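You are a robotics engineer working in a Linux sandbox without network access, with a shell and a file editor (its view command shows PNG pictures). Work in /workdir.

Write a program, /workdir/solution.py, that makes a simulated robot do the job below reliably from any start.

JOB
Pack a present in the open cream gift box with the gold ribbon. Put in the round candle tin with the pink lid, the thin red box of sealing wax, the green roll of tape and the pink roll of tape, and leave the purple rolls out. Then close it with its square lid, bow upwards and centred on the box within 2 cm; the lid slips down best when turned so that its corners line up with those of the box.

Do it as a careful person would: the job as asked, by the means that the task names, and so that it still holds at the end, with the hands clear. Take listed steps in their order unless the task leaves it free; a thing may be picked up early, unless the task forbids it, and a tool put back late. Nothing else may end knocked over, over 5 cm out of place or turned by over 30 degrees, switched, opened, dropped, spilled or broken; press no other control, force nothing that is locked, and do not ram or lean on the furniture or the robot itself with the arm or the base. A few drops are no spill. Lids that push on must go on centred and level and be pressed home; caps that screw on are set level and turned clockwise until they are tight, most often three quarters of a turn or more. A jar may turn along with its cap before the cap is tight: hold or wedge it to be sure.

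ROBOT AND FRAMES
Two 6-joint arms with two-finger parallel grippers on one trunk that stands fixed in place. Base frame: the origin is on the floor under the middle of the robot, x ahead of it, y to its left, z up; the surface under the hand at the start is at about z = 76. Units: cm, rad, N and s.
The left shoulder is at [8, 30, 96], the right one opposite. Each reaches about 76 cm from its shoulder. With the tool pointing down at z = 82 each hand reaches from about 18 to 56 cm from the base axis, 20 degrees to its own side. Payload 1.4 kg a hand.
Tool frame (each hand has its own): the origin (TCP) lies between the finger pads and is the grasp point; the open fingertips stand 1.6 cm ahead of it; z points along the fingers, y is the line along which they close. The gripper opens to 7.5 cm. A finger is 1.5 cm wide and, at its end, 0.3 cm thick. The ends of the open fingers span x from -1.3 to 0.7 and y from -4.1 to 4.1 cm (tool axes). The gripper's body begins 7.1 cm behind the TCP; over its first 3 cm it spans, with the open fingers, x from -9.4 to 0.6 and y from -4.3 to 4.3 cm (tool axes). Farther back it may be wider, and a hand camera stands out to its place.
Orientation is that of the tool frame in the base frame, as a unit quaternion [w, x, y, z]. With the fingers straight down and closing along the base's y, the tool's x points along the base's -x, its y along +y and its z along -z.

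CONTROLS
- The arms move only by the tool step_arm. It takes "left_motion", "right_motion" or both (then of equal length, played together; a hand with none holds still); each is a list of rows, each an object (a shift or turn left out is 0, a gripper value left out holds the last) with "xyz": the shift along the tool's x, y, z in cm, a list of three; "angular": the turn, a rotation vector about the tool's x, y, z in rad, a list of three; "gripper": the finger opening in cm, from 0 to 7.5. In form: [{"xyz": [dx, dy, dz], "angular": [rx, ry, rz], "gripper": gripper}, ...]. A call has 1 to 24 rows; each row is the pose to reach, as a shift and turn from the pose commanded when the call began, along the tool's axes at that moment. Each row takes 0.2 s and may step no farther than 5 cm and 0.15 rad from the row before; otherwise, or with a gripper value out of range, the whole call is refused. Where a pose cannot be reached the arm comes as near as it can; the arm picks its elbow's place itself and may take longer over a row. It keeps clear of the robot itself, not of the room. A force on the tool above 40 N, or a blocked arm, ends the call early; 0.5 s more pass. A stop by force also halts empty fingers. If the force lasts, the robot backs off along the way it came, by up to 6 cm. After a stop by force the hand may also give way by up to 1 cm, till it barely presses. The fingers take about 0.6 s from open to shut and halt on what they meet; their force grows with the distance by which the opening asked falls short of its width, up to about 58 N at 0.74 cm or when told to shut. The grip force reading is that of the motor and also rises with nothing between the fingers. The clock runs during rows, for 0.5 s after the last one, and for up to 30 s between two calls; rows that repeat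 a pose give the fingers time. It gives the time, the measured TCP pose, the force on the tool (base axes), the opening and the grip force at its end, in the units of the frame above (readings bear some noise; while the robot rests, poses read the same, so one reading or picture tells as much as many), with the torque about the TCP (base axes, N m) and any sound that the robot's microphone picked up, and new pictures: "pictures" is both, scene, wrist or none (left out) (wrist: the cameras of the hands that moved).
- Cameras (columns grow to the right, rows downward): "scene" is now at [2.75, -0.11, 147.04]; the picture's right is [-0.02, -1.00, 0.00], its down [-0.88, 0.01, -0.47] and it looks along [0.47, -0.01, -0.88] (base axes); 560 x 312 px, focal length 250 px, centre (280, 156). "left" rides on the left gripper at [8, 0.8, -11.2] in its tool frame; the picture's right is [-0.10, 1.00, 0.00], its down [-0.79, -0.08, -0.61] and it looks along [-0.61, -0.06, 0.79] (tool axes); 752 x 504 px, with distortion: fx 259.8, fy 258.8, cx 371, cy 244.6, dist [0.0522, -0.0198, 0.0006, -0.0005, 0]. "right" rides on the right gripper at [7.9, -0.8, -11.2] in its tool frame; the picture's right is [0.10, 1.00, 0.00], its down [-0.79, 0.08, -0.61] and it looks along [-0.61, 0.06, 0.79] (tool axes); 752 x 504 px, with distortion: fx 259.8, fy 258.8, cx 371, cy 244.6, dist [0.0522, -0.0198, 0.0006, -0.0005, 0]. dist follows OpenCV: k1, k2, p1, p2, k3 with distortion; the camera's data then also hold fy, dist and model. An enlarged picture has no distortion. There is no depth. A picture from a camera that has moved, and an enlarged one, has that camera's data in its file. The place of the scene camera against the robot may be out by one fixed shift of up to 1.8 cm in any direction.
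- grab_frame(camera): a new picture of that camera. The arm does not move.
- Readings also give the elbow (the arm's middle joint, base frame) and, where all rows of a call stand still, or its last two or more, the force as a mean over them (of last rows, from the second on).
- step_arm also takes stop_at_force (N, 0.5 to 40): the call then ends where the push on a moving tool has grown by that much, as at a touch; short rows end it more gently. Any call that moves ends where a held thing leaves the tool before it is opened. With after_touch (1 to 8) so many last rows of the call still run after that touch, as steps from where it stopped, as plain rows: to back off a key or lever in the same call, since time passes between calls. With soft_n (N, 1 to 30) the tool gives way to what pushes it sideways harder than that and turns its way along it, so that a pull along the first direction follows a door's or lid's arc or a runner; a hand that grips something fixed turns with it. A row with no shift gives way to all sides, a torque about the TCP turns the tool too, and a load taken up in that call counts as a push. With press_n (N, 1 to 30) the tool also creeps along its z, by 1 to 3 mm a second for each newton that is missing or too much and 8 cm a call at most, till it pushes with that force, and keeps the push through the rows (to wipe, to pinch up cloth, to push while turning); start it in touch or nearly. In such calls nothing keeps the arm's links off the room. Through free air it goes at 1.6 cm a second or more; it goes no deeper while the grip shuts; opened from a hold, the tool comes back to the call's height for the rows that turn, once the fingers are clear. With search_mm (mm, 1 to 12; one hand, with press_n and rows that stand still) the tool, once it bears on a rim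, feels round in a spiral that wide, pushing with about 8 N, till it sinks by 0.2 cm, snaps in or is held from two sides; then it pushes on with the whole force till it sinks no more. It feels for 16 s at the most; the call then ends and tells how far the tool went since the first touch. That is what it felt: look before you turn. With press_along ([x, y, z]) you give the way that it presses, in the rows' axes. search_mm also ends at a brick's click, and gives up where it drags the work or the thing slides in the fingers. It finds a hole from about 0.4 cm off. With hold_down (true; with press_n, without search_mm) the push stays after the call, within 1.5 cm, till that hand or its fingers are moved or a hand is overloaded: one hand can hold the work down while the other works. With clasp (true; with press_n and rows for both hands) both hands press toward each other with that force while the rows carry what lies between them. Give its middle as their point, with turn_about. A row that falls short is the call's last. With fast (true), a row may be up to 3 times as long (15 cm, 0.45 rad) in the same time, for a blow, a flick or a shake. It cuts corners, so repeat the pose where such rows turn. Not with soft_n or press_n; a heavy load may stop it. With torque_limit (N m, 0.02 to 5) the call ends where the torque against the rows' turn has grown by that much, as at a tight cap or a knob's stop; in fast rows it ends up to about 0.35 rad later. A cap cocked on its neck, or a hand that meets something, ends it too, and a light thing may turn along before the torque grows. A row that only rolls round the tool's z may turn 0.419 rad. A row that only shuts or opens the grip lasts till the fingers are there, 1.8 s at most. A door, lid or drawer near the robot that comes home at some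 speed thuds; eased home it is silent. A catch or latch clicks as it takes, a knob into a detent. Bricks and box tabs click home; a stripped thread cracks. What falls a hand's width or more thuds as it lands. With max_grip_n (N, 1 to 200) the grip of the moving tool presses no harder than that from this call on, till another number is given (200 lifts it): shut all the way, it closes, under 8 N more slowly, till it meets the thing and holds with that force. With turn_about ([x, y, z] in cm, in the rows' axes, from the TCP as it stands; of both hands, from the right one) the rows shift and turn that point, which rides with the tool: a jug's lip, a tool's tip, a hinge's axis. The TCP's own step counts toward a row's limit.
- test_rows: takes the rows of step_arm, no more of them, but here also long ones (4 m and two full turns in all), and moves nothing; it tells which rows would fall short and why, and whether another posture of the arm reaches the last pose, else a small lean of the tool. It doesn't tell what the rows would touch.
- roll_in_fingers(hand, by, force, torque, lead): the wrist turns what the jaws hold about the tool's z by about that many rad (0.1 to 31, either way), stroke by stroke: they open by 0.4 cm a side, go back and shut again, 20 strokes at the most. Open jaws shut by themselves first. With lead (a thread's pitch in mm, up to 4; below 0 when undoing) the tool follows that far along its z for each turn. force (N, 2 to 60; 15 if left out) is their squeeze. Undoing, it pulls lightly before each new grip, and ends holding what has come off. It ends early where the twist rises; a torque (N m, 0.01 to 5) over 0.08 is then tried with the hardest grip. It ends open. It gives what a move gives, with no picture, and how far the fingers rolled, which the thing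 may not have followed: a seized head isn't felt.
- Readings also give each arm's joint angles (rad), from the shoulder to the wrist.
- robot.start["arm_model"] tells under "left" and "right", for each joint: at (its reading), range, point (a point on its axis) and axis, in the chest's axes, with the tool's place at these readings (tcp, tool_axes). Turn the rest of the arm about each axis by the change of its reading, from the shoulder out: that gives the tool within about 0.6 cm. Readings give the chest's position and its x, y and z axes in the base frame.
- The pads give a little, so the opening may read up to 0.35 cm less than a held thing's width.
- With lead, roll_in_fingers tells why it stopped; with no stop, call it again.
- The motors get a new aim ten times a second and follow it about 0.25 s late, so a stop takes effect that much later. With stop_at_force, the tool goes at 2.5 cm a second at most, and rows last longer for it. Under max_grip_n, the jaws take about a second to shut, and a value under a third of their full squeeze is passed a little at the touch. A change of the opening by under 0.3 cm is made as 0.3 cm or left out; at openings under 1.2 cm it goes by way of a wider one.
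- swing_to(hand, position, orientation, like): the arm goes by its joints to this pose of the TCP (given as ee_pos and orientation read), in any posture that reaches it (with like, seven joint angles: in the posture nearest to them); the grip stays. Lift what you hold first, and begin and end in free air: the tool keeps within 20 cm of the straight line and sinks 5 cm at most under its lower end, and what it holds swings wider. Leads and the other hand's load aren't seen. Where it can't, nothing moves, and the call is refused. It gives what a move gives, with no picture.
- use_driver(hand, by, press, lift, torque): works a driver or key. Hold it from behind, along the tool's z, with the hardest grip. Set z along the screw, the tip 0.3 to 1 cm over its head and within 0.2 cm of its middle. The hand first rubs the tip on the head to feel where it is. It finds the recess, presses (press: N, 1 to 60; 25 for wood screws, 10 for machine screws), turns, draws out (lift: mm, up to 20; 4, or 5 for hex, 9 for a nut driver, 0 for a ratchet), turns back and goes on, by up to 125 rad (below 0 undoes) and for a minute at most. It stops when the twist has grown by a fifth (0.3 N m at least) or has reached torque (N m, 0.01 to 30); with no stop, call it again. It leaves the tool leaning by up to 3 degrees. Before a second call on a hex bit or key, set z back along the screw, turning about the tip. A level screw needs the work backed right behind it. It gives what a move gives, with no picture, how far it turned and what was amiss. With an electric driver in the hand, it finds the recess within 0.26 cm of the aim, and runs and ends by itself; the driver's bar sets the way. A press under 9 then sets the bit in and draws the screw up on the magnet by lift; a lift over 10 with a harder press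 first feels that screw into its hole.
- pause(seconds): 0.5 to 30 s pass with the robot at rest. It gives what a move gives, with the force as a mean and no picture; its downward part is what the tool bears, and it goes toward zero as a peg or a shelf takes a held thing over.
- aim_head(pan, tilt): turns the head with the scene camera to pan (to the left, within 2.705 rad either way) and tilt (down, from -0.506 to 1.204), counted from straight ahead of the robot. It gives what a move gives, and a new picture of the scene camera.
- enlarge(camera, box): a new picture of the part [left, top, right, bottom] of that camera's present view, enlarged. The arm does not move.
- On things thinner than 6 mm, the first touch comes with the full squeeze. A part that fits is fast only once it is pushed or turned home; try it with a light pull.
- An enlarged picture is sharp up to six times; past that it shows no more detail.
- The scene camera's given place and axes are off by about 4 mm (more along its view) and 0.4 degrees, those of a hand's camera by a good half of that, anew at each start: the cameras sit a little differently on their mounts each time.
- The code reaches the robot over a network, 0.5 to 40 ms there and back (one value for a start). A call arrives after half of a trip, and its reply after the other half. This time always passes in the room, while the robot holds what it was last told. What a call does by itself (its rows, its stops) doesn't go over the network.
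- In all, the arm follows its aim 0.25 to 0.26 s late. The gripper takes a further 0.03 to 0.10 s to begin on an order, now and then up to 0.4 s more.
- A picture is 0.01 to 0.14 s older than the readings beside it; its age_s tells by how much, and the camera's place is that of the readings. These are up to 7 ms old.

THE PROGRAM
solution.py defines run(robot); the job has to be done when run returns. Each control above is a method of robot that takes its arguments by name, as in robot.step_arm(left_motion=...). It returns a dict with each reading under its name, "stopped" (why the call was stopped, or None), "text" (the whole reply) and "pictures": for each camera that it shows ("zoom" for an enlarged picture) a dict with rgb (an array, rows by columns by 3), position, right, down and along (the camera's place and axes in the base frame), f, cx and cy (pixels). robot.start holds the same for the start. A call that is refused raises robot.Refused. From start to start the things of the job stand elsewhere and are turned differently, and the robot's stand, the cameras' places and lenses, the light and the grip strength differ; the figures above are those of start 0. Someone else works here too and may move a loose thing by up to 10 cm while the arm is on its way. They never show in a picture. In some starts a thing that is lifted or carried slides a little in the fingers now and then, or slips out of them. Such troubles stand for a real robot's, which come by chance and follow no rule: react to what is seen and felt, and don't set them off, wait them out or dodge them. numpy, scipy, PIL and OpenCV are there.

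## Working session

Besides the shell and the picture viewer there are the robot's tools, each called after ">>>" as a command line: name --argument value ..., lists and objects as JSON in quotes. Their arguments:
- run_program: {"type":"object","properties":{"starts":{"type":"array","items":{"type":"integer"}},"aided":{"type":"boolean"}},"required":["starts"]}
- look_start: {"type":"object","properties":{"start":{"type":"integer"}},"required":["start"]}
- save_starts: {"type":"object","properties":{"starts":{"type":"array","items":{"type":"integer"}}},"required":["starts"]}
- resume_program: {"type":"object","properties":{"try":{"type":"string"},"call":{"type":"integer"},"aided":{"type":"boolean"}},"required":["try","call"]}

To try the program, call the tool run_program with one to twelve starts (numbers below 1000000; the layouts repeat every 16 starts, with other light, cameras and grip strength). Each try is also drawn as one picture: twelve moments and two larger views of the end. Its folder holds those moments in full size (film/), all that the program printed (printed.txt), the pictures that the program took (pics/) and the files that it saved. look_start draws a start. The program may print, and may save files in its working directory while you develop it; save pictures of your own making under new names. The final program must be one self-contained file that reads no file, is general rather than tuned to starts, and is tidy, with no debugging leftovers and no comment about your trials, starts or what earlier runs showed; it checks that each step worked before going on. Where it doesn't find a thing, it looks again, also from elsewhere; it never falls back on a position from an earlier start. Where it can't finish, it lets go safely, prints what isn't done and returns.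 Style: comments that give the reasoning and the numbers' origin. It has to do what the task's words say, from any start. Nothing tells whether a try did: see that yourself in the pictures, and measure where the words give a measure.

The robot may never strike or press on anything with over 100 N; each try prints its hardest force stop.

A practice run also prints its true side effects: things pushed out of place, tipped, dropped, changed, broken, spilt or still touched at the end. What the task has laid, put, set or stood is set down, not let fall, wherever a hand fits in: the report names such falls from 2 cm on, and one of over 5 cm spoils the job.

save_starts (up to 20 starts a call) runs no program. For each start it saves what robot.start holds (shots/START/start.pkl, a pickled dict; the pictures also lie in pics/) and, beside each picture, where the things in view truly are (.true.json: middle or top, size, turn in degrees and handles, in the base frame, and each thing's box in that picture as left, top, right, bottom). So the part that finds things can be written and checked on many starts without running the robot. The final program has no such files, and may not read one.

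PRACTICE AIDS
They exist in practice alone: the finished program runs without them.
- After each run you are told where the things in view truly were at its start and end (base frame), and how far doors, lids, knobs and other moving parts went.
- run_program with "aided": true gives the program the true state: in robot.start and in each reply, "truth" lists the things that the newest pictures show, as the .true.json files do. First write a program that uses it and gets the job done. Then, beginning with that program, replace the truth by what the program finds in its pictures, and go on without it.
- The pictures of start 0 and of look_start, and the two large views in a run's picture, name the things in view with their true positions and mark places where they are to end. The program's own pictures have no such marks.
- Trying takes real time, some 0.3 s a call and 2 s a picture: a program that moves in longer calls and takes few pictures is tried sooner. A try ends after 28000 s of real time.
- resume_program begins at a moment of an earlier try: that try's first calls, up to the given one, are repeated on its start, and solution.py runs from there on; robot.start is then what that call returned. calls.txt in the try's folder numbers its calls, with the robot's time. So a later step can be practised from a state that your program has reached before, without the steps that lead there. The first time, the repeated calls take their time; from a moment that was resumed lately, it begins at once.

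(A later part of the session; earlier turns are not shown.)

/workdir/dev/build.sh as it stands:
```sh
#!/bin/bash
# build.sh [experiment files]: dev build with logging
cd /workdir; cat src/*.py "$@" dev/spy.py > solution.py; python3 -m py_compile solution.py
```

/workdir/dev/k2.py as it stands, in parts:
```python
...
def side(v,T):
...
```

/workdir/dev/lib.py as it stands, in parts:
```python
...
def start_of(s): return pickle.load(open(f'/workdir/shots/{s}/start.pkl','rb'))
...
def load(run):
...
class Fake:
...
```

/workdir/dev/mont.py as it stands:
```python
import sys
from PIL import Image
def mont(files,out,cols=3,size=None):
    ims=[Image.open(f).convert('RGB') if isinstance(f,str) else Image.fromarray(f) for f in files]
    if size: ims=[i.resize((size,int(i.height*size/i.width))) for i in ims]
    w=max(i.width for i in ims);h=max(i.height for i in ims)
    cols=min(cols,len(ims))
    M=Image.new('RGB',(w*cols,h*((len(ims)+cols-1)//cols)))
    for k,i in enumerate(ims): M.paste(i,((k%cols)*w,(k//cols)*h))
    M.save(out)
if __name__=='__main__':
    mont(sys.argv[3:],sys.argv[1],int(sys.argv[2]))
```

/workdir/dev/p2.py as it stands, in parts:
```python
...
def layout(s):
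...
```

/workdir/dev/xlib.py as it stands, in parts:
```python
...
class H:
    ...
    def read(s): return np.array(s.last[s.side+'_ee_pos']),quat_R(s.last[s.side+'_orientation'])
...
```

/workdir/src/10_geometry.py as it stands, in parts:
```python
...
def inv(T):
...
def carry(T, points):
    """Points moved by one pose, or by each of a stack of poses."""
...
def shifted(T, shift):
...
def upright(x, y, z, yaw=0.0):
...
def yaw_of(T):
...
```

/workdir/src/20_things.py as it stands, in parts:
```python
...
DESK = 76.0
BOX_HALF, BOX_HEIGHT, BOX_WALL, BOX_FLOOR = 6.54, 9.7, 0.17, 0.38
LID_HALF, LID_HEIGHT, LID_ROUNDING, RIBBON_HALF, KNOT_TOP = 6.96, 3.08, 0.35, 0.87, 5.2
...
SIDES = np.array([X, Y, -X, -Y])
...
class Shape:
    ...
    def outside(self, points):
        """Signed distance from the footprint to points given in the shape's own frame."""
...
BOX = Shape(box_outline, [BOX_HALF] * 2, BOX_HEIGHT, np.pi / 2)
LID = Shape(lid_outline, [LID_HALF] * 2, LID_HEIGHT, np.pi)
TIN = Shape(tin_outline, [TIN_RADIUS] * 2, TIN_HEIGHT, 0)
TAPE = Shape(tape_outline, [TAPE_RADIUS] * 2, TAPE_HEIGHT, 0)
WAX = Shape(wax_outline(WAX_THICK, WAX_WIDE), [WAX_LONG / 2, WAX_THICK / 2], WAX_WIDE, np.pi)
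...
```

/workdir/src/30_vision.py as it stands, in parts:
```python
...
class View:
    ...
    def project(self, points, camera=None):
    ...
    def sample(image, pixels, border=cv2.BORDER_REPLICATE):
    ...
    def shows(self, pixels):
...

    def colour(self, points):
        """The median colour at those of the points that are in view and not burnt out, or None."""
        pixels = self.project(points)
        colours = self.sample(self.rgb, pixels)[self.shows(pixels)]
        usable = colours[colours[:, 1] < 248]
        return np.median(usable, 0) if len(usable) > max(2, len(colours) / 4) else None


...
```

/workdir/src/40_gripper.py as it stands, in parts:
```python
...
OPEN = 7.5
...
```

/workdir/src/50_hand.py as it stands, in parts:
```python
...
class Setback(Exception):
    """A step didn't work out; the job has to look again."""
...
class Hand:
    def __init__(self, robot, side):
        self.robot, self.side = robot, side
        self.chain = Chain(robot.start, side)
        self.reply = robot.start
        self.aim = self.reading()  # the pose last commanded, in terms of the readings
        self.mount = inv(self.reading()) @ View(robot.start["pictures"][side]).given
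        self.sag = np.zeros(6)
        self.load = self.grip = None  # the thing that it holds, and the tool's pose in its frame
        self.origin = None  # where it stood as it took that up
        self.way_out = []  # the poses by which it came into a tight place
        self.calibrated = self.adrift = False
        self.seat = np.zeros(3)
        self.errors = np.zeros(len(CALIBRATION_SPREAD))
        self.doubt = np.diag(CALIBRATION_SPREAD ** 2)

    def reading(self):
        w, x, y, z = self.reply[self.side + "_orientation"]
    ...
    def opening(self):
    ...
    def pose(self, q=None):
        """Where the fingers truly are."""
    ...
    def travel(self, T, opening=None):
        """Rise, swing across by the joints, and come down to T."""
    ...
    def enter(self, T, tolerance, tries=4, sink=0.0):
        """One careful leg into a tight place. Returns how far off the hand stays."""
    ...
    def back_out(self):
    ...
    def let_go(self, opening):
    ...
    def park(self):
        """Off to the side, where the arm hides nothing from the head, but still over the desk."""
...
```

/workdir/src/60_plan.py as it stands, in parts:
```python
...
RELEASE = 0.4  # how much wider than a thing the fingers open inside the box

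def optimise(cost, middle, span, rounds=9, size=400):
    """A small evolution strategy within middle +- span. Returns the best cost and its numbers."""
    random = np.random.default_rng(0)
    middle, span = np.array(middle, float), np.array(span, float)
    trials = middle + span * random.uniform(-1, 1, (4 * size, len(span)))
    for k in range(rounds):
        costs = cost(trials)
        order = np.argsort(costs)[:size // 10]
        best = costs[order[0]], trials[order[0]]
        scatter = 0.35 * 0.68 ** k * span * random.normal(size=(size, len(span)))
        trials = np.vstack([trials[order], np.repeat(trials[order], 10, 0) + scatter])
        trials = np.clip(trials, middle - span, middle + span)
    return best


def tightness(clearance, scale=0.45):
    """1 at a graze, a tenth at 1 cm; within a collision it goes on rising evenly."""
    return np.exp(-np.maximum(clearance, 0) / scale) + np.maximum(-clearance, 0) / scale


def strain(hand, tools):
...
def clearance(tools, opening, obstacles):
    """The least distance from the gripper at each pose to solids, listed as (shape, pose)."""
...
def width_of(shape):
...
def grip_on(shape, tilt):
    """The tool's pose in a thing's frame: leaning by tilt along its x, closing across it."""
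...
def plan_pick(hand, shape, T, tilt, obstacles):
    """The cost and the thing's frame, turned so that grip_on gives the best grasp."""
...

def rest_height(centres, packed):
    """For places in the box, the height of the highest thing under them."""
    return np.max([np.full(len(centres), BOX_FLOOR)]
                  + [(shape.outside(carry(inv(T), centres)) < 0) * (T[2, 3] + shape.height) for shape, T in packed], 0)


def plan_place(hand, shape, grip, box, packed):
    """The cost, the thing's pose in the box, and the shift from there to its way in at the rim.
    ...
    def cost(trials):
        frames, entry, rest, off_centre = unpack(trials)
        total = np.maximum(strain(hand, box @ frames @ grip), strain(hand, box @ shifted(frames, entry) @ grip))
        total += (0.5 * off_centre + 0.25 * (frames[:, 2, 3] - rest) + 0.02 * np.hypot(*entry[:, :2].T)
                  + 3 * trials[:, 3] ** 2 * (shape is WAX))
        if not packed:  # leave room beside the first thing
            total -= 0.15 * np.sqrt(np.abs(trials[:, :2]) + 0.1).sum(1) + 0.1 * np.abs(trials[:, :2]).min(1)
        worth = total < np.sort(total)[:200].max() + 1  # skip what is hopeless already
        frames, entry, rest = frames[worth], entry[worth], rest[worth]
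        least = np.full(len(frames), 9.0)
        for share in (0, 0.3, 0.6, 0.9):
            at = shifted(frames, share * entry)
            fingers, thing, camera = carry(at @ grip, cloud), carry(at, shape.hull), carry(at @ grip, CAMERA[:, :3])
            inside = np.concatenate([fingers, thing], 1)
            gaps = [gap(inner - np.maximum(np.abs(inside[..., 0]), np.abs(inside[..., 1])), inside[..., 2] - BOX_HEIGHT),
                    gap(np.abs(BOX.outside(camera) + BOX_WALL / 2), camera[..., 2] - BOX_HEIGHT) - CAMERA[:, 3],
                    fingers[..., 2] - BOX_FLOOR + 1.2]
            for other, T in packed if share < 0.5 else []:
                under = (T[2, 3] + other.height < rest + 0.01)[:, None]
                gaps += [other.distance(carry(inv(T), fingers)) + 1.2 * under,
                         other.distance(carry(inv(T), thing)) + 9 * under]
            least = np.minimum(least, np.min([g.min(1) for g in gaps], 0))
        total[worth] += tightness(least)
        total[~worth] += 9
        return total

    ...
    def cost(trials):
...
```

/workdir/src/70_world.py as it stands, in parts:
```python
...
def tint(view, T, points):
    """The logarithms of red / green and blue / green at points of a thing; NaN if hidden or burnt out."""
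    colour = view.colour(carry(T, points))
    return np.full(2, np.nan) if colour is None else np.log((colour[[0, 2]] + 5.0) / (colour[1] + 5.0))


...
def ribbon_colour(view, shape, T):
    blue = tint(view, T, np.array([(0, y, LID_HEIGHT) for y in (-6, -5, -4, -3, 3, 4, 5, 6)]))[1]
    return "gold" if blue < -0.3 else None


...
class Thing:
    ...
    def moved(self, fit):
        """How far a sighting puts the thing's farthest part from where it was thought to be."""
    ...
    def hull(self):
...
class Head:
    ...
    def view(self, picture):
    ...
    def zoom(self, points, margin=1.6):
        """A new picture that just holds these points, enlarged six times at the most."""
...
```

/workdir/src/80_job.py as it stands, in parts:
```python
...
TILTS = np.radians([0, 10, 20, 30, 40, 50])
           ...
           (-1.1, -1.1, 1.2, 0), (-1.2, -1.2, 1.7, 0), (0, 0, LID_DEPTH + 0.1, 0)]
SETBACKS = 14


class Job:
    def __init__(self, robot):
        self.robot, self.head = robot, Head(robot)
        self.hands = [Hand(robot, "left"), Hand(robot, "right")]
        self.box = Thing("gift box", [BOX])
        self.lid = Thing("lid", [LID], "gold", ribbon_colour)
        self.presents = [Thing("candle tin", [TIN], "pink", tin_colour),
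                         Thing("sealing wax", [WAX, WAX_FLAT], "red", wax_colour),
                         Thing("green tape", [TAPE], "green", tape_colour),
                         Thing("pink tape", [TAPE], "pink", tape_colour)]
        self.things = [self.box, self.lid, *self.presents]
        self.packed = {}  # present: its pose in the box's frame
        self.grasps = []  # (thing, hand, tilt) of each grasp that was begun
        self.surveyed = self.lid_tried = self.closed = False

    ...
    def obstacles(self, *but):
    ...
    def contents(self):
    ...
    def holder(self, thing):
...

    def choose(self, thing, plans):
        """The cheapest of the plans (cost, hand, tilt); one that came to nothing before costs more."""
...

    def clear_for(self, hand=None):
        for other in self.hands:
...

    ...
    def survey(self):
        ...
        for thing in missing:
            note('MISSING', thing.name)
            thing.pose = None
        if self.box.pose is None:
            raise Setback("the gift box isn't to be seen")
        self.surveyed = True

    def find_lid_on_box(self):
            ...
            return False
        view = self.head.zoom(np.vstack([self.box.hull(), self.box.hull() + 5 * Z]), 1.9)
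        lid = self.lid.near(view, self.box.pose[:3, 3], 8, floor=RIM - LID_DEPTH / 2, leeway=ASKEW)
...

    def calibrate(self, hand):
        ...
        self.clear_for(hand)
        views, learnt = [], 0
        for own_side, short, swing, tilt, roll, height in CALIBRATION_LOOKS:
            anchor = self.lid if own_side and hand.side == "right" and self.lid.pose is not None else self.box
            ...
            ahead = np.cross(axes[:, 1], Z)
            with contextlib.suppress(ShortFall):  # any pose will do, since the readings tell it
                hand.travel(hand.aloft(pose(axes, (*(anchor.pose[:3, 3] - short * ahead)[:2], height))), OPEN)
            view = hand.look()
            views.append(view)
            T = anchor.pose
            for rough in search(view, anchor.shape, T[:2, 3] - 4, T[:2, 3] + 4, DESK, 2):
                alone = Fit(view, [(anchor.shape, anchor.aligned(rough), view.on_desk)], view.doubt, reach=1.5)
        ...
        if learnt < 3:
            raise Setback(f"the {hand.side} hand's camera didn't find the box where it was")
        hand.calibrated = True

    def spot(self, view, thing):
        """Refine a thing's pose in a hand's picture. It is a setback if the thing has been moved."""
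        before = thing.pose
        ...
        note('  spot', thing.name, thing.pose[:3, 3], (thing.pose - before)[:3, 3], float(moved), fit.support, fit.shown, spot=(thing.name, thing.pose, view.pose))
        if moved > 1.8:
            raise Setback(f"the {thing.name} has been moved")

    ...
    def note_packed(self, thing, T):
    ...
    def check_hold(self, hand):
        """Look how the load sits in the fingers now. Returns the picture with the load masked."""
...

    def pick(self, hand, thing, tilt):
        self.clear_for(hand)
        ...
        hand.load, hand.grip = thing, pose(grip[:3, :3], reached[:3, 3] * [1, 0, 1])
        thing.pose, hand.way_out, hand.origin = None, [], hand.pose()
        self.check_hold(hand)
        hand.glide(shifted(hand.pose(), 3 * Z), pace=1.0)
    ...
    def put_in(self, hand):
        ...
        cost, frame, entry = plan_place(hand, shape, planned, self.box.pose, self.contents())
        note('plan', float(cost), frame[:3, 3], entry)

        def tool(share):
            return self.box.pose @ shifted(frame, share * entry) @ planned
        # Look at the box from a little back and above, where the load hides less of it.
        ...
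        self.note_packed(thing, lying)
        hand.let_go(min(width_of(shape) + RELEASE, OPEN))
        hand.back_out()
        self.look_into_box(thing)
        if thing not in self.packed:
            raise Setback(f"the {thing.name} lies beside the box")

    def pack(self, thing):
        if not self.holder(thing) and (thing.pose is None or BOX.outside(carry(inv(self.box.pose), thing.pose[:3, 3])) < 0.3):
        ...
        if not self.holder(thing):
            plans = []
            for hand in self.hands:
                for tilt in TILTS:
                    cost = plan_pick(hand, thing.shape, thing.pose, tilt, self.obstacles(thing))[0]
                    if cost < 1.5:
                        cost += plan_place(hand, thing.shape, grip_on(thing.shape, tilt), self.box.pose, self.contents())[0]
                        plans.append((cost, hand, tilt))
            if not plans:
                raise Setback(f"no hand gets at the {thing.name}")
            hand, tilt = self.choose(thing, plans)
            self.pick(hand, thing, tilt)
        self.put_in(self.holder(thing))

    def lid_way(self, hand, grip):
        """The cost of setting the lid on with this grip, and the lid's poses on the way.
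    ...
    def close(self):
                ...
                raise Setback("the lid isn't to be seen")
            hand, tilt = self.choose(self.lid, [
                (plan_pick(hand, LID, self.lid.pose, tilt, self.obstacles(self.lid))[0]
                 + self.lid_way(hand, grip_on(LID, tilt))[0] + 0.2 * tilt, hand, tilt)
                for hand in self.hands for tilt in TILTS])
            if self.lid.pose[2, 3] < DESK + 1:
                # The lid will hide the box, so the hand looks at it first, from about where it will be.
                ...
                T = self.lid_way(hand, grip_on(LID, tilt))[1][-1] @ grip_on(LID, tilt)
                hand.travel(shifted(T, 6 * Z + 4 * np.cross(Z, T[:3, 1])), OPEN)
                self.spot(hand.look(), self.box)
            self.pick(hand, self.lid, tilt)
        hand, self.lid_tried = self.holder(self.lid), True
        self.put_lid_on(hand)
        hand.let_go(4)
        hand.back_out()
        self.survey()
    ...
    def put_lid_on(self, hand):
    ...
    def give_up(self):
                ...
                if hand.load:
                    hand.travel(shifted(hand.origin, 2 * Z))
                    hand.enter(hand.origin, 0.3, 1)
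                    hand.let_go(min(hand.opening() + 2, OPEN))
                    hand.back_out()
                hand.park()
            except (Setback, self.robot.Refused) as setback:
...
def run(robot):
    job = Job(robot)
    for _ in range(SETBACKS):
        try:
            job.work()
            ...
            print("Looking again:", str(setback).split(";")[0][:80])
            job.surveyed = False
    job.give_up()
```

View /tmp/a.png

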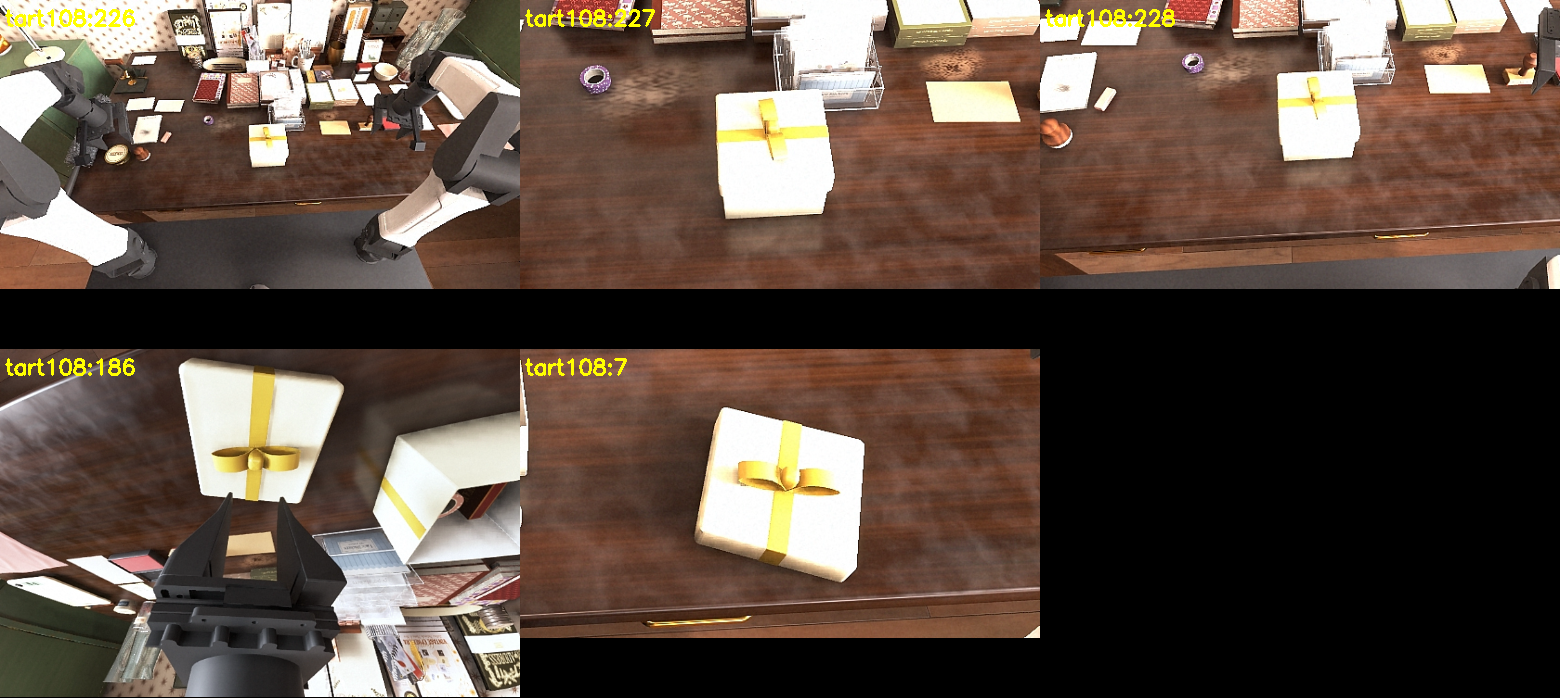

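```bash
cd /workdir && python3 - <<'E'
def sub(f,a,b):
    s=open(f).read(); assert s.count(a)==1,(f,a,s.count(a)); open(f,'w').write(s.replace(a,b))
v='src/30_vision.py'
sub(v,'''    def colour(self, points):
        """The median colour at those of the points that are in view and not burnt out, or None."""
        pixels = self.project(points)
        colours = self.sample(self.rgb, pixels)[self.shows(pixels)]
        usable = colours[colours[:, 1] < 248]
        return np.median(usable, 0) if len(usable) > max(2, len(colours) / 4) else None
''','''    def colours(self, points):
        """The colours at those of the points that are in view."""
        pixels = self.project(points)
        return self.sample(self.rgb, pixels)[self.shows(pixels)].astype(float)
''')
w='src/70_world.py'
sub(w,'''    colour = view.colour(carry(T, points))
    return np.full(2, np.nan) if colour is None else np.log((colour[[0, 2]] + 5.0) / (colour[1] + 5.0))
''','''    colours = view.colours(carry(T, points))
    usable = colours[colours[:, 1] < 248]
    if len(usable) <= max(2, len(colours) / 4):
        return np.full(2, np.nan)
    colour = np.median(usable, 0) + 5
    return np.log(colour[[0, 2]] / colour[1])
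''')
sub(w,'''    blue = tint(view, T, np.array([(0, y, LID_HEIGHT) for y in (-6, -5, -4, -3, 3, 4, 5, 6)]))[1]
    return "gold" if blue < -0.3 else None
''','''    """The ribbon and the bow make a cross that has less blue than the quarters between, burnt out or not."""
    def blue(ways, distances):
        colours = view.colours(carry(T, np.vstack([k * ways for k in distances]) + LID_HEIGHT * Z)) + 5
        return colours[:, 2] / colours[:, 1]
    cross, quarters = blue(SIDES, range(1, 7)), blue(SIDES + np.roll(SIDES, 1, 0), (3, 4, 5))
    return "gold" if len(quarters) and np.sum(cross < 0.8 * np.median(quarters)) > 5 else None
''')
p='src/60_plan.py'
sub(p,'''        least = np.full(len(frames), 9.0)
        for share in (0, 0.3, 0.6, 0.9):
''','''        # A graze only pushes the box aside, but fingers that open against two walls would lift it.
        fingers = carry(frames @ grip, cloud)
        sunk = np.where(fingers[..., 2:] < BOX_HEIGHT + 0.3, fingers, frames[:, None, :3, 3])
        total[worth] += 3 * tightness(2 * inner - np.ptp(sunk[..., :2], axis=1).max(1), 0.22)
        least = np.full(len(frames), 9.0)
        for share in (0, 0.3, 0.6, 0.9):
''')
E
python3 dev/far.py; cat dev/p2.py
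```

```text
64.72 -3.1 49
   l t30 cost 2.66 ease 0.07 0.21 play [0.83 4.14] gaps [ 0.69 -1.35  0.14  5.49] tilt 45 at [2.11 0.57 2.56]
   l t40 cost 0.99 ease 0.18 0.81 play [0.6  2.34] gaps [ 0.17 -0.25  0.43  2.59] tilt 55 at [ 2.75 -2.92  2.68]
   l t50 cost 1.03 ease 0.28 0.60 play [0.75 3.46] gaps [0.68 0.12 0.07 3.33] tilt 54 at [-0.2  -2.84  1.02]
   l t60 cost 0.90 ease 0.55 0.81 play [0.75 3.21] gaps [0.06 0.01 0.7  3.2 ] tilt 57 at [ 0.49 -2.94  0.61]
   r t30 cost 0.70 ease 0.50 0.50 play [4.42 0.74] gaps [3.83 0.3  0.59 0.45] tilt 45 at [ 1.77 -1.69  2.32]
   r t40 cost 0.28 ease 0.54 0.50 play [3.33 0.73] gaps [2.63 0.38 0.71 0.35] tilt 48 at [ 2.47 -2.56  1.64]
   r t50 cost 0.29 ease 0.28 0.47 play [2.98 0.83] gaps [2.62 0.45 0.36 0.38] tilt 46 at [ 2.25 -2.25  1.25]
   r t60 cost 0.45 ease 0.57 0.71 play [3.73 0.8 ] gaps [3.19 0.39 0.54 0.41] tilt 47 at [ 1.66 -2.3   2.11]
65 -3 20
   l t30 cost 3.92 ease -0.81 -0.87 play [0.76 3.12] gaps [ 0.59 -0.22  0.17  3.34] tilt 46 at [ 2.36 -1.41  1.9 ]
   l t40 cost 1.98 ease 0.16 0.12 play [0.61 2.87] gaps [ 0.76 -0.71 -0.16  3.58] tilt 54 at [ 2.18 -1.82  2.52]
   l t50 cost 1.82 ease 0.08 0.21 play [0.83 1.93] gaps [ 1.2  -0.36 -0.37  2.3 ] tilt 56 at [ 1.72 -2.93  1.08]
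   l t60 cost 1.81 ease 0.07 0.24 play [0.48 2.36] gaps [ 0.66 -0.17 -0.18  2.53] tilt 57 at [ 1.84 -3.02  1.81]
   r t30 cost 0.74 ease 0.33 0.27 play [4.06 0.7 ] gaps [3.75 0.28 0.31 0.41] tilt 45 at [1.86 1.7  2.02]
   r t40 cost 0.52 ease 0.27 0.54 play [3.25 0.7 ] gaps [2.82 0.4  0.42 0.3 ] tilt 48 at [2.75 1.9  1.49]
   r t50 cost 0.58 ease 0.33 0.50 play [2.94 0.76] gaps [2.71 0.46 0.23 0.3 ] tilt 50 at [ 2.76 -1.82  1.62]
   r t60 cost 0.45 ease 0.69 1.05 play [3.74 0.74] gaps [3.42 0.35 0.32 0.39] tilt 48 at [2.37 0.63 1.13]
65 -3 0
   l t30 cost 3.10 ease 0.27 0.24 play [3.57 0.71] gaps [ 5.16 -0.76 -1.59  1.47] tilt 46 at [-0.44 -1.48  2.01]
   l t40 cost 1.15 ease 0.00 0.21 play [2.58 0.6 ] gaps [ 2.7   0.16 -0.12  0.44] tilt 54 at [ 2.84 -2.42  2.35]
   l t50 cost 1.62 ease 0.04 0.08 play [2.26 0.54] gaps [ 2.39  0.06 -0.12  0.48] tilt 54 at [ 2.84 -2.49  1.62]
   l t60 cost 1.29 ease 0.11 0.09 play [2.53 0.6 ] gaps [ 2.78  0.06 -0.25  0.54] tilt 54 at [ 2.61 -2.15  2.25]
   r t30 cost 0.55 ease 0.42 0.88 play [3.41 0.72] gaps [3.11 0.31 0.3  0.4 ] tilt 46 at [1.97 2.58 1.79]
   r t40 cost 0.50 ease 0.75 0.72 play [2.89 0.74] gaps [2.72 0.53 0.17 0.22] tilt 50 at [2.83 1.84 1.47]
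   r t50 cost 0.44 ease 0.46 0.76 play [2.93 0.61] gaps [2.64 0.36 0.29 0.26] tilt 47 at [2.3  2.16 1.16]
   r t60 cost 0.34 ease 0.65 0.72 play [3.2  0.84] gaps [2.74 0.32 0.46 0.52] tilt 50 at [2.43 2.38 2.01]
68 0 45
   l t30 cost 3.68 ease 0.02 0.49 play [0.78 4.11] gaps [ 1.73 -2.13 -0.95  6.23] tilt 45 at [1.2  1.44 2.69]
   l t40 cost 2.31 ease 0.07 0.67 play [0.57 2.24] gaps [ 0.64 -1.18 -0.07  3.42] tilt 56 at [ 2.29 -2.03  2.71]
   l t50 cost 1.94 ease 0.05 0.06 play [0.5  3.06] gaps [-0.05 -0.2   0.55  3.26] tilt 59 at [ 0.88 -3.02  1.63]
   l t60 cost 1.87 ease 0.00 0.19 play [0.44 2.8 ] gaps [ 0.33 -0.14  0.11  2.94] tilt 58 at [ 1.07 -3.02  1.4 ]
   r t30 cost 4.16 ease -1.16 -0.71 play [4.16 0.8 ] gaps [3.77 0.37 0.38 0.43] tilt 46 at [ 1.3  -2.47  2.72]
   r t40 cost 2.33 ease 0.04 0.14 play [2.43 0.58] gaps [ 3.51 -0.49 -1.08  1.07] tilt 55 at [ 2.01 -1.85  2.57]
   r t50 cost 2.00 ease 0.01 0.35 play [3.09 0.59] gaps [ 3.23 -0.03 -0.13  0.62] tilt 58 at [ 3.02 -0.13  2.03]
   r t60 cost 1.74 ease 0.08 0.61 play [3.04 0.64] gaps [ 3.2   0.24 -0.16  0.4 ] tilt 59 at [ 3.02 -0.22  1.26]
69 0 15
   l t30 cost 5.00 ease -2.33 -2.24 play [3.66 0.87] gaps [2.36 0.4  1.3  0.47] tilt 46 at [ 2.49 -2.43  2.32]
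   l t40 cost 4.36 ease -1.39 -1.37 play [2.91 0.8 ] gaps [2.71 0.24 0.2  0.56] tilt 52 at [ 2.66 -2.35  2.5 ]
   l t50 cost 3.62 ease 0.09 0.50 play [1.69 0.54] gaps [ 2.94 -0.9  -1.25  1.44] tilt 62 at [ 2.55 -1.48  2.53]
   l t60 cost 3.64 ease 0.06 0.30 play [1.26 0.47] gaps [ 2.19 -0.81 -0.93  1.28] tilt 63 at [ 2.98 -1.71  2.22]
   r t30 cost 4.73 ease -1.73 -1.72 play [4.41 0.74] gaps [4.01 0.3  0.4  0.44] tilt 45 at [1.56 1.99 2.41]
   r t40 cost 4.13 ease 0.00 0.32 play [2.37 0.79] gaps [ 4.73  0.94 -2.36 -0.15] tilt 54 at [0.82 1.41 2.46]
   r t50 cost 2.18 ease 0.10 0.54 play [2.94 0.71] gaps [ 3.32  1.   -0.38 -0.29] tilt 61 at [ 3.02 -0.82  1.72]
   r t60 cost 2.15 ease 0.12 0.08 play [1.25 0.62] gaps [ 3.22 -0.19 -1.98  0.81] tilt 62 at [3.02 0.84 1.16]
"""offline planning on all layouts"""
exec(open('/workdir/dev/lib.py').read())
def layout(s):
    st=start_of(s); th={}; tr=truth_of(s); k=0
    for t in tr:
        if t['name'] in SH:
            sh=SH[t['name']]; T=upright(*t['centre'][:2],76,np.radians(t['yaw']+90*(sh is not LID)))
            th.setdefault(sh,[]).append(T)
    tin=th[TIN][0]; th[TAPE]=[T for T in th[TAPE] if np.linalg.norm((T-tin)[:2,3]-(12,-3))>1]
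    return st,th
if __name__=='__main__':
  for s in map(int,sys.argv[1:]) if sys.argv[1:] else range(16):
    st,th=layout(s); hands=[Hand(Fake(st),x) for x in ('left','right')]; box=th[BOX][0]; packed=[]
    items=[(TIN,th[TIN][0]),(WAX,th[WAX][0])]+[(TAPE,T) for T in th[TAPE]]; out='%2d box %s'%(s,box[:2,3].round())
    for k,(sh,T) in enumerate(items):
        obs=[(BOX,box),(LID,th[LID][0])]+items[k+1:]; plans=[]
        for h in hands:
            for tilt in TILTS:
                c=plan_pick(h,sh,T,tilt,obs)[0]
                if c<1.5:
                    c2,fr,en=plan_place(h,sh,grip_on(sh,tilt),box,packed); plans.append((c+c2,c,c2,tilt,h.side,fr))
        if not plans: out+=' | NONE'; continue
        c,c1,c2,tilt,side,fr=min(plans,key=lambda p:p[0]); r=rest_height(fr[None,:3,3],packed)[0]
        out+=' | %s%2d %.2f %5.2f h%.1f'%(side[0],round(np.degrees(tilt)),c1,c2,fr[2,3]-r); packed.append((sh,upright(*fr[:2,3],r,yaw_of(fr))))
    print(out,flush=True)
```

```bash
cd /workdir && cat > dev/opt.py <<'E'
exec(open('/workdir/dev/lib.py').read())
import time
st=start_of(6); H=[Hand(Fake(st),s) for s in ('left','right')]
old=optimise
def de(rounds,size,first=1600,top=4,F=.6):
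  def f(cost, middle, span):
    random = np.random.default_rng(0)
    middle, span = np.array(middle, float), np.array(span, float)
    herd = middle + span * random.uniform(-1, 1, (first, len(span)))
    costs = cost(herd)
    for k in range(rounds):
        order = np.argsort(costs)[:size]
        herd, costs = herd[order], costs[order]
        a, b = random.integers(size, size=(2, size))
        best = random.integers(size // top, size=size)
        trials = np.clip(herd + F * (herd[best] - herd + herd[a] - herd[b]), middle - span, middle + span)
        new = cost(trials); better = new < costs
        herd[better], costs[better] = trials[better], new[better]
    return costs.min(), herd[costs.argmin()]
  return f
def de2(rounds,size,first=1600,keep=2,F=.6):
  def f(cost, middle, span):
    random = np.random.default_rng(0)
    middle, span = np.array(middle, float), np.array(span, float)
    herd = middle + span * random.uniform(-1, 1, (first, len(span)))
    costs = cost(herd)
    for k in range(rounds):
        order = np.argsort(costs)[:size//keep]
        herd, costs = herd[order], costs[order]
        a, b, c = herd[random.integers(len(herd), size=(3, size))]
        trials = np.clip(a + F * (b - c), middle - span, middle + span)
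        herd, costs = np.vstack([herd, trials]), np.r_[costs, cost(trials)]
    return costs.min(), herd[costs.argmin()]
  return f
cases=[]
tin=[(TIN,upright(2.2,-2.6,BOX_FLOOR))]
for x,y,a,h in [(64.7,-3.1,49,0),(64.7,-3.1,49,1),(55,-8,0,0),(49,0,30,0),(42,-10,60,0),(58,2,80,0)]:
    box=upright(x,y,76,np.radians(a))
    for sh,t,pk in ((TIN,50,[]),(WAX,40,tin),(TAPE,40,tin+[(WAX,upright(-2.2,0,BOX_FLOOR,np.pi/2))])): cases.append((H[h],sh,grip_on(sh,np.radians(t)),box,pk))
for name,o in (('old',old),('de 40x100',de(40,100)),('de 60x60',de(60,60)),('de2 30x130',de2(30,130)),('de2 30x130 k3',de2(30,130,keep=3,F=.7)),('de2 45x130 k2 .5',de2(45,130,F=.5))):
    optimise=o; t=time.time(); c=np.array([plan_place(*k)[0] for k in cases]); print('%-18s'%name,'%.2f'%c.mean(),'%.2fs'%((time.time()-t)/len(c)),c,flush=True)
E
python3 dev/opt.py
```

```text
old                0.48 0.23s [0.96 1.07 0.99 0.35 0.72 0.33 0.33 0.61 0.24 0.31 0.39 0.23 0.2  0.4  0.38 0.14 0.42 0.56]
de 40x100          0.36 0.27s [ 0.71  0.94  0.93  0.18  0.7   0.3   0.03  0.57  0.2   0.1   0.29  0.1   0.01  0.29  0.3  -0.01  0.29  0.53]
de 60x60           0.36 0.25s [ 0.7   0.94  0.93  0.17  0.69  0.3   0.02  0.56  0.2   0.1   0.29  0.1  -0.01  0.28  0.47 -0.01  0.27  0.52]
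de2 30x130         0.37 0.25s [0.77 0.95 0.94 0.2  0.73 0.32 0.04 0.53 0.21 0.02 0.3  0.12 0.02 0.3  0.31 0.04 0.3  0.53]
de2 30x130 k3      0.36 0.25s [0.74 0.97 0.94 0.19 0.71 0.31 0.02 0.58 0.2  0.01 0.27 0.1  0.02 0.29 0.31 0.   0.29 0.53]
de2 45x130 k2 .5   0.36 0.38s [ 0.7   0.94  0.93  0.19  0.71  0.31  0.02  0.59  0.21 -0.01  0.3   0.1  -0.    0.29  0.31 -0.02  0.32  0.52]
```

```bash
cd /workdir && python3 - <<'E'
def sub(f,a,b):
    s=open(f).read(); assert s.count(a)==1,(f,a,s.count(a)); open(f,'w').write(s.replace(a,b))
p='src/60_plan.py'
s=open(p).read(); a=s.index('def optimise'); b=s.index('def tightness')
s=s[:a]+'''def optimise(cost, middle, span, rounds=36, size=130):
    """Differential evolution within middle +- span. Returns the least cost and its numbers."""
    random = np.random.default_rng(0)
    low, high = np.subtract(middle, span), np.add(middle, span)
    herd = random.uniform(low, high, (12 * size, len(span)))
    costs = cost(herd)
    for _ in range(rounds):
        best = np.argsort(costs)[:size // 3]
        a, b, c = herd[random.choice(best, (3, size))]
        trials = np.clip(a + 0.7 * (b - c), low, high)
        herd, costs = np.vstack([herd[best], trials]), np.r_[costs[best], cost(trials)]
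    return costs.min(), herd[costs.argmin()]


'''+s[b:]
open(p,'w').write(s)
sub(p,'''def rest_height(''','''def plan_relay(hand, taker, tilt, obstacles):
    """The cost and the place on the desk for a hand's load, from where `taker` can grasp it anew.

    The places tried lie in the middle of the desk, in front of all clutter.
    """
    shape = hand.load.shape
    frames = np.array([upright(x, y, DESK, yaw) for x in range(40, 47, 2) for y in range(-15, 16, 3)
                       for yaw in np.arange(24) * np.pi / 12])
    giving, *taking = (strain(who, frames @ grip) + tightness(clearance(frames @ grip, OPEN, obstacles), 1.2)
                       for who, grip in [(hand, hand.grip)] + [
                           (taker, upright(0, 0, 0, yaw) @ grip_on(shape, tilt)) for yaw in (0, np.pi)])
    room = np.min([other.outside(carry(inv(T) @ frames, shape.foot)).min(1) for other, T in obstacles], 0)
    cost = giving + np.minimum(*taking) + tightness(room - 1, 1.2)
    return cost.min(), frames[cost.argmin()]


def rest_height(''')
j='src/80_job.py'
sub(j,'''SETBACKS = 14
''','''RELAY = 0.4  # the cost of setting a thing down on the desk, to take it with a better grasp
SETBACKS = 14
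''')
sub(j,'''            note('MISSING', thing.name)
            thing.pose = None
        if self.box.pose is None:
            raise Setback("the gift box isn't to be seen")
''','''            note('MISSING', thing.name)
            if thing is not self.box:
                thing.pose = None
        if self.box in missing:
            raise Setback("the gift box isn't to be seen")
''')
sub(j,'''        if self.box.pose is None:
            return False
        view = self.head.zoom''','''        view = self.head.zoom''')
sub(j,'''        views, learnt = [], 0
        for own_side''','''        hand.forget()
        views, learnt, anchors = [], 0, set()
        for own_side''')
sub(j,'''            T = anchor.pose
            for rough''','''            anchors.add(anchor)
            T = anchor.pose
            for rough''')
sub(j,'''            raise Setback(f"the {hand.side} hand's camera didn't find the box where it was")
''','''            raise Setback(f"the {hand.side} hand's camera didn't find the box where it was")
        hand.park()
        for anchor in anchors:  # had one been moved meanwhile, the calibration would be out by as much
            self.spot(self.head.zoom(anchor.hull()), anchor, 0.7)
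''')
sub(j,'''    def spot(self, view, thing):
        """Refine a thing's pose in a hand's picture. It is a setback if the thing has been moved."""''','''    def spot(self, view, thing, limit=1.8):
        """Refine a thing's pose in a picture. It is a setback if it has moved by over `limit`."""''')
sub(j,'if moved > 1.8:','if moved > limit:')
sub(j,'''        note('plan', float(cost), frame[:3, 3], entry)
''','''        note('plan', float(cost), frame[:3, 3], entry)
        if cost > 1.5 * RELAY and self.relay(hand, cost, self.placing_costs(thing)):
            return
''')
sub(j,'''        hand.let_go(min(width_of(shape) + RELEASE, OPEN))
        hand.back_out()
''','''        opening = width_of(shape) + RELEASE
        hand.let_go(opening)
        if hand.opening() < opening - 0.12:  # the fingers bear on the box's walls and would lift it
            hand.let_go(opening - 0.3)
        hand.back_out()
''')
sub(j,'''            plans = []
            for hand in self.hands:
                for tilt in TILTS:
                    cost = plan_pick(hand, thing.shape, thing.pose, tilt, self.obstacles(thing))[0]
                    if cost < 1.5:
                        cost += plan_place(hand, thing.shape, grip_on(thing.shape, tilt), self.box.pose, self.contents())[0]
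                        plans.append((cost, hand, tilt))
            if not plans:
                raise Setback(f"no hand gets at the {thing.name}")
            hand, tilt = self.choose(thing, plans)
            self.pick(hand, thing, tilt)
''','''            hand, tilt = self.choose(thing)
            self.pick(hand, thing, tilt)
''')
sub(j,'''            hand, tilt = self.choose(self.lid, [
                (plan_pick(hand, LID, self.lid.pose, tilt, self.obstacles(self.lid))[0]
                 + self.lid_way(hand, grip_on(LID, tilt))[0] + 0.2 * tilt, hand, tilt)
                for hand in self.hands for tilt in TILTS])
''','''            hand, tilt = self.choose(self.lid)
''')
sub(j,'''        hand, self.lid_tried = self.holder(self.lid), True
        self.put_lid_on(hand)
        hand.let_go(4)
''','''        hand = self.holder(self.lid)
        if self.relay(hand, self.lid_way(hand, hand.grip)[0], self.placing_costs(self.lid)):
            return
        self.lid_tried = True
        self.put_lid_on(hand)
        self.lid.pose = hand.pose() @ inv(hand.grip)
        hand.let_go(4)
''')
s=open(j).read(); a=s.index('    def choose'); b=s.index('    def clear_for')
s=s[:a]+s[b:]; open(j,'w').write(s)
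sub(j,'''    def pick(self, hand, thing, tilt):''','''    def placing_costs(self, thing):
        """For each hand and tilt of the grasp, the cost of putting a thing where it belongs."""
        def cost(hand, tilt):
            if thing is self.lid:
                return self.lid_way(hand, grip_on(LID, tilt))[0] + 0.2 * tilt  # upright, the knot holds best
            return plan_place(hand, thing.shape, grip_on(thing.shape, tilt), self.box.pose, self.contents())[0]
        return {(hand, tilt): cost(hand, tilt) for hand in self.hands for tilt in TILTS}

    def choose(self, thing):
        """The hand and the tilt to take a thing with. A grasp that came to nothing before costs more."""
        placing, costs = self.placing_costs(thing), {}
        for (hand, tilt), place in placing.items():
            pick = plan_pick(hand, thing.shape, thing.pose, tilt, self.obstacles(thing))[0]
            if pick < 1.5:
                costs[hand, tilt] = (pick + min(place, min(placing.values()) + RELAY)
                                     + 0.1 * self.grasps.count((thing, hand, tilt)))
        if not costs:
            raise Setback(f"no hand gets at the {thing.name}")
        hand, tilt = min(costs, key=costs.get)
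        note('PACK', thing.name, hand.side, float(np.degrees(tilt)), float(costs[hand, tilt]), float(placing[hand, tilt]))
        self.grasps.append((thing, hand, tilt))
        return hand, tilt

    def relay(self, hand, cost, placing):
        """Set the load down on the desk, once at most, if another grasp would place it much better."""
        thing, best = hand.load, min(placing, key=placing.get)
        if thing in self.relayed or cost < placing[best] + RELAY:
            return False
        detour, frame = plan_relay(hand, *best, self.obstacles())
        note('RELAY', float(cost), float(placing[best]), float(detour), frame[:3, 3], best[0].side)
        if detour > min(cost - placing[best], 1):
            return False
        self.relayed.add(thing)
        self.set_down(hand, frame)
        return True

    def set_down(self, hand, frame):
        thing = hand.load
        self.clear_for(hand)
        hand.travel(shifted(frame, 3 * Z) @ hand.grip)
        self.check_hold(hand)
        hand.enter(shifted(frame, 0.1 * Z) @ hand.grip, 0.3, 2, sink=0.3)
        lying = hand.pose() @ inv(hand.grip)
        thing.pose = upright(*lying[:2, 3], frame[2, 3], yaw_of(lying))
        hand.let_go(min(width_of(thing.shape) + 2.2, OPEN))
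        hand.back_out()

    def pick(self, hand, thing, tilt):''')
sub(j,'''        self.surveyed = self.lid_tried''','''        self.relayed = set()
        self.surveyed = self.lid_tried''')
sub(j,'''            if thing not in self.packed:
                self.pack(thing)
        if not self.closed:
''','''            while thing not in self.packed:
                self.pack(thing)
        while not self.closed:
''')
sub(j,'''        thing.pose, hand.way_out, hand.origin = None, [], hand.pose()
''','''        hand.origin, hand.way_out, thing.pose = thing.pose @ own @ inv(grip), [], None
''')
sub(j,'''                    hand.travel(shifted(hand.origin, 2 * Z))
                    hand.enter(hand.origin, 0.3, 1)
                    hand.let_go(min(hand.opening() + 2, OPEN))
                    hand.back_out()
''','''                    self.set_down(hand, hand.origin)
''')
sub(j,'''    for _ in range(SETBACKS):
''','''    for count in range(1, SETBACKS + 1):
''')
sub(j,'''            job.surveyed = False
''','''            job.surveyed = False
            if count % 5 == 0:  # so many setbacks may come from a bad calibration
                for hand in job.hands:
                    hand.calibrated &= bool(hand.load or job.lid_tried)
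''')
h='src/50_hand.py'
sub(h,'''        self.origin = None  # where it stood as it took that up
''','''        self.origin = None  # where that thing stood
''')
sub(h,'''        self.calibrated = self.adrift = False
        self.seat = np.zeros(3)
''','''        self.adrift = False
        self.forget()

    def forget(self):
        self.calibrated, self.seat = False, np.zeros(3)
''')
E
cat > dev/p3.py <<'E'
"""offline planning with the job's own chooser; p3.py [moved]"""
exec(open('/workdir/dev/p2.py').read().split("if __name__")[0])
def note(*a,**k): pass
def plan(s,move=None):
    st,th=layout(s); J=Job(Fake(st)); J.box.pose=th[BOX][0]; J.lid.pose=th[LID][0]
    for t,T in zip(J.presents,[th[TIN][0],th[WAX][0],*th[TAPE]]): t.pose=T
    tin=th[TIN][0][:2,3]
    if move is not None:
        for k in range(99):
            t=J.box if move.random()<.7 else J.things[move.integers(1,6)]; a=move.uniform(0,6.3); T=shifted(t.pose,move.uniform(5,10)*np.array([np.cos(a),np.sin(a),0])); P=carry(T,t.shape.foot)
            if min(o.outside(carry(inv(U),P)).min() for o,U in J.obstacles(t))>.5 and min(t.shape.outside(carry(inv(T),carry(U,o.foot))).min() for o,U in J.obstacles(t))>.5 and P[:,0].max()<tin[0]+15 and T[0,3]>tin[0]-26 and not ((P[:,0]>tin[0]+4)&(abs(P[:,1]-tin[1]+38)<6)).any(): t.pose=T; break
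    out='%2d %s box %s'%(s,t.name[:5] if move else '',J.box.pose[:2,3].round())
    for t in J.presents+[J.lid]:
        out+=' |'
        try:
          while 1:
            h,tilt=J.choose(t); c1=plan_pick(h,t.shape,t.pose,tilt,J.obstacles(t))[0]; h.load,h.grip,t.pose=t,grip_on(t.shape,tilt),None
            c2,fr=(J.lid_way(h,h.grip) if t is J.lid else plan_place(h,t.shape,h.grip,J.box.pose,J.contents()))[:2]
            def sd(h,f): t.pose=f
            J.set_down=sd; out+=' %s%2d %.1f %4.1f'%(h.side[0],round(np.degrees(tilt)),c1,c2)
            r=c2>1.5*RELAY and J.relay(h,c2,J.placing_costs(t)); h.load=None
            if not r: break
          if t is not J.lid: J.note_packed(t,fr); out+=' z%.0f'%J.packed[t][2,3]
        except Setback as e: out+=' NONE'; t.pose=None
    print(out,flush=True)
a,b=int(sys.argv[1]),int(sys.argv[2])
for s in range(a,b): plan(s%16,np.random.default_rng(s) if s>15 else None)
E
export OMP_NUM_THREADS=1; time (python3 dev/p3.py 0 16 > /tmp/o1 & python3 dev/p3.py 16 32 > /tmp/o2; wait); cat /tmp/o1 /tmp/o2
```

```text
 0  box [48.  1.] | l30 0.0 -0.0 z0 | l30 0.0  0.1 z0 | l40 0.0  0.1 z2 | l40 0.0  0.0 z4 | r30 0.0 -0.1
 1  box [58. -5.] | l50 0.0  0.1 z0 | r30 0.0  0.3 z0 | r20 0.0  0.3 z2 | l50 0.0  0.1 z4 | r40 0.1 -0.1
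 2  box [49.  0.] | l40 0.0 -0.1 z0 | l30 0.0  0.1 z0 | r30 0.0  0.1 z2 | l40 0.0  0.0 z4 | l40 0.0 -0.1
 3  box [53. -7.] | l40 0.0 -0.0 z0 | r30 0.0  0.1 z0 | r20 0.0  0.1 z2 | l40 0.0  0.2 z4 | r30 0.1 -0.1
 4  box [49.  1.] | l50 0.0 -0.0 z0 | r30 0.0  0.1 z0 | r40 0.0  0.1 z2 | r40 0.0  0.0 z4 | r30 0.1 -0.1
 5  box [55. -8.] | l50 0.1  0.0 z0 | r50 0.0  0.4 z0 | r30 0.1  0.3 z2 | r40 0.0  0.1 z4 | r30 0.0 -0.1
 6  box [60.  0.] | l40 0.0 -0.0 z0 | l40 0.0  0.4 z0 | r40 0.0  0.1 z2 | r50 0.0  0.1 z4 | l50 0.0 -0.1
 7  box [ 42. -10.] | l40 0.0 -0.0 z0 | r20 0.0  0.1 z0 | l40 0.0  0.1 z2 | r40 0.1  0.0 z4 | r10 0.1 -0.1
 8  box [ 39. -10.] | l40 0.2 -0.1 z0 | l30 0.0  0.1 z0 | l40 0.0  0.1 z2 | r50 0.4  0.2 z4 | r10 0.0 -0.1
 9  box [58.  2.] | l30 0.0 -0.0 z0 | l40 0.0  0.3 z0 | l40 0.0  0.2 z2 | l50 0.0  0.1 z4 | r50 0.0  0.0
10  box [53. -7.] | l40 0.1 -0.0 z0 | r30 0.0  0.1 z0 | l40 0.0  0.1 z2 | l50 0.0  0.1 z4 | r30 0.0 -0.1
11  box [54.  4.] | l40 0.0 -0.0 z0 | l30 0.0  0.1 z0 | l30 0.1  0.2 z2 | r40 0.0  0.1 z4 | l40 0.0 -0.1
12  box [44.  2.] | l40 0.0 -0.0 z0 | l20 0.0  0.1 z0 | l50 0.1  0.3 z2 | r50 0.1  0.1 z4 | r20 0.0 -0.1
13  box [49. -2.] | l40 0.1 -0.0 z0 | l30 0.0  0.1 z0 | r40 0.0  0.1 z2 | r30 0.0  0.0 z4 | r30 0.0 -0.1
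14  box [54.  2.] | l30 0.0 -0.1 z0 | l30 0.0  0.1 z0 | l40 0.1  0.2 z2 | l40 0.0  0.1 z4 | r40 0.0 -0.1
15  box [49.  6.] | l40 0.0 -0.1 z0 | l20 0.0  0.1 z0 | r40 0.0  0.1 z2 | r40 0.0  0.0 z4 | r40 0.0 -0.1
 0 gift  box [45. -3.] | l40 0.0 -0.0 z0 | l20 0.0  0.1 z0 | r40 0.2  0.1 z2 | r40 0.1  0.0 z4 | r20 0.0 -0.1
 1 lid box [58. -5.] | l50 0.0  0.1 z0 | r30 0.0  0.3 z0 | r20 0.0  0.3 z2 | l50 0.0  0.1 z4 | r50 0.1 -0.1
 2 gift  box [48. -6.] | l30 0.0 -0.0 z0 | l30 0.0  0.1 z0 | r40 0.0  0.1 z2 | r30 0.0  0.0 z4 | r20 0.0 -0.1
 3 gift  box [ 59. -10.] | r50 0.0  0.0 z0 | r40 0.0  0.3 z0 | r40 0.0  0.1 z2 | r40 0.0  0.0 z4 | r50 0.1 -0.1
 4 gift  box [43.  2.] | l50 0.1  0.0 z0 | r30 0.0  0.1 z0 | r40 0.0  0.1 z2 | r40 0.0  0.0 z4 | r20 0.0 -0.1
 5 candl box [55. -8.] | l40 0.0  0.0 z0 | r50 0.0  0.4 z0 | r30 0.1  0.2 z2 | r40 0.0  0.1 z4 | r30 0.0 -0.1
 6 gift  box [50.  2.] | l40 0.0 -0.0 z0 | l30 0.0  0.1 z0 | l40 0.0  0.1 z2 | r40 0.0  0.0 z4 | r30 0.1 -0.1
 7 gift  box [44. -2.] | l40 0.0 -0.0 z0 | r20 0.0  0.1 z0 | l50 0.0  0.2 z2 | l40 0.0  0.0 z4 | r20 0.1 -0.1
 8 gift  box [32. -6.] | l20 0.1 -0.0 z0 | l20 0.0  0.1 z0 | r10 0.0  0.1 z2 | r50 0.5  0.2 z4 | r10 0.0 -0.1
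 9 gift  box [64.  2.] | l40 0.1  0.2 z0 | l50 0.0  0.6 z0 | l50 0.0  0.6 z2 | l50 0.0  0.2 z4 | r50 0.0  3.7 l50 0.0 -0.1
10 gift  box [53. -2.] | l40 0.1 -0.1 z0 | l10 0.3  0.8 r30 0.0  0.1 z0 | l40 0.0  0.1 z2 | l40 0.0  0.0 z4 | r40 0.0 -0.1
11 gift  box [62.  0.] | l40 0.0  0.1 z0 | r50 0.0  0.6 z0 | l50 0.0  0.5 z2 | l50 0.0  0.1 z4 | l50 0.0 -0.1
12 candl box [44.  2.] | l40 0.0 -0.0 z0 | l20 0.0  0.1 z0 | l50 0.1  0.3 z2 | r50 0.1  0.1 z4 | r20 0.0 -0.1
13 gift  box [51. -9.] | r50 0.0 -0.0 z0 | l40 0.0  0.3 z0 | r30 0.0  0.1 z2 | r30 0.0  0.0 z4 | r30 0.0 -0.1
14 gift  box [50.  4.] | l40 0.0 -0.0 z0 | l20 0.0  0.1 z0 | l50 0.1  0.2 z2 | r40 0.0  0.1 z4 | r40 0.0 -0.1
15 seali box [49.  6.] | l40 0.0 -0.1 z0 | l20 0.0  0.1 z0 | r40 0.0  0.1 z2 | r40 0.0  0.0 z4 | r40 0.0 -0.1
real	5m8.185s
user	9m53.960s
sys	0m6.844s
```

```bash
cd /workdir && python3 - <<'E'
def sub(f,a,b):
    s=open(f).read(); assert s.count(a)==1,(f,a,s.count(a)); open(f,'w').write(s.replace(a,b))
sub('src/80_job.py','''                hand.travel(shifted(T, 6 * Z + 4 * np.cross(Z, T[:3, 1])), OPEN)
''','''                with contextlib.suppress(ShortFall):
                    hand.travel(shifted(T, 6 * Z + 4 * np.cross(Z, T[:3, 1])), OPEN)
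''')
E
cp -r src keep/src_022; dev/build.sh
```

```text
(no output)
```

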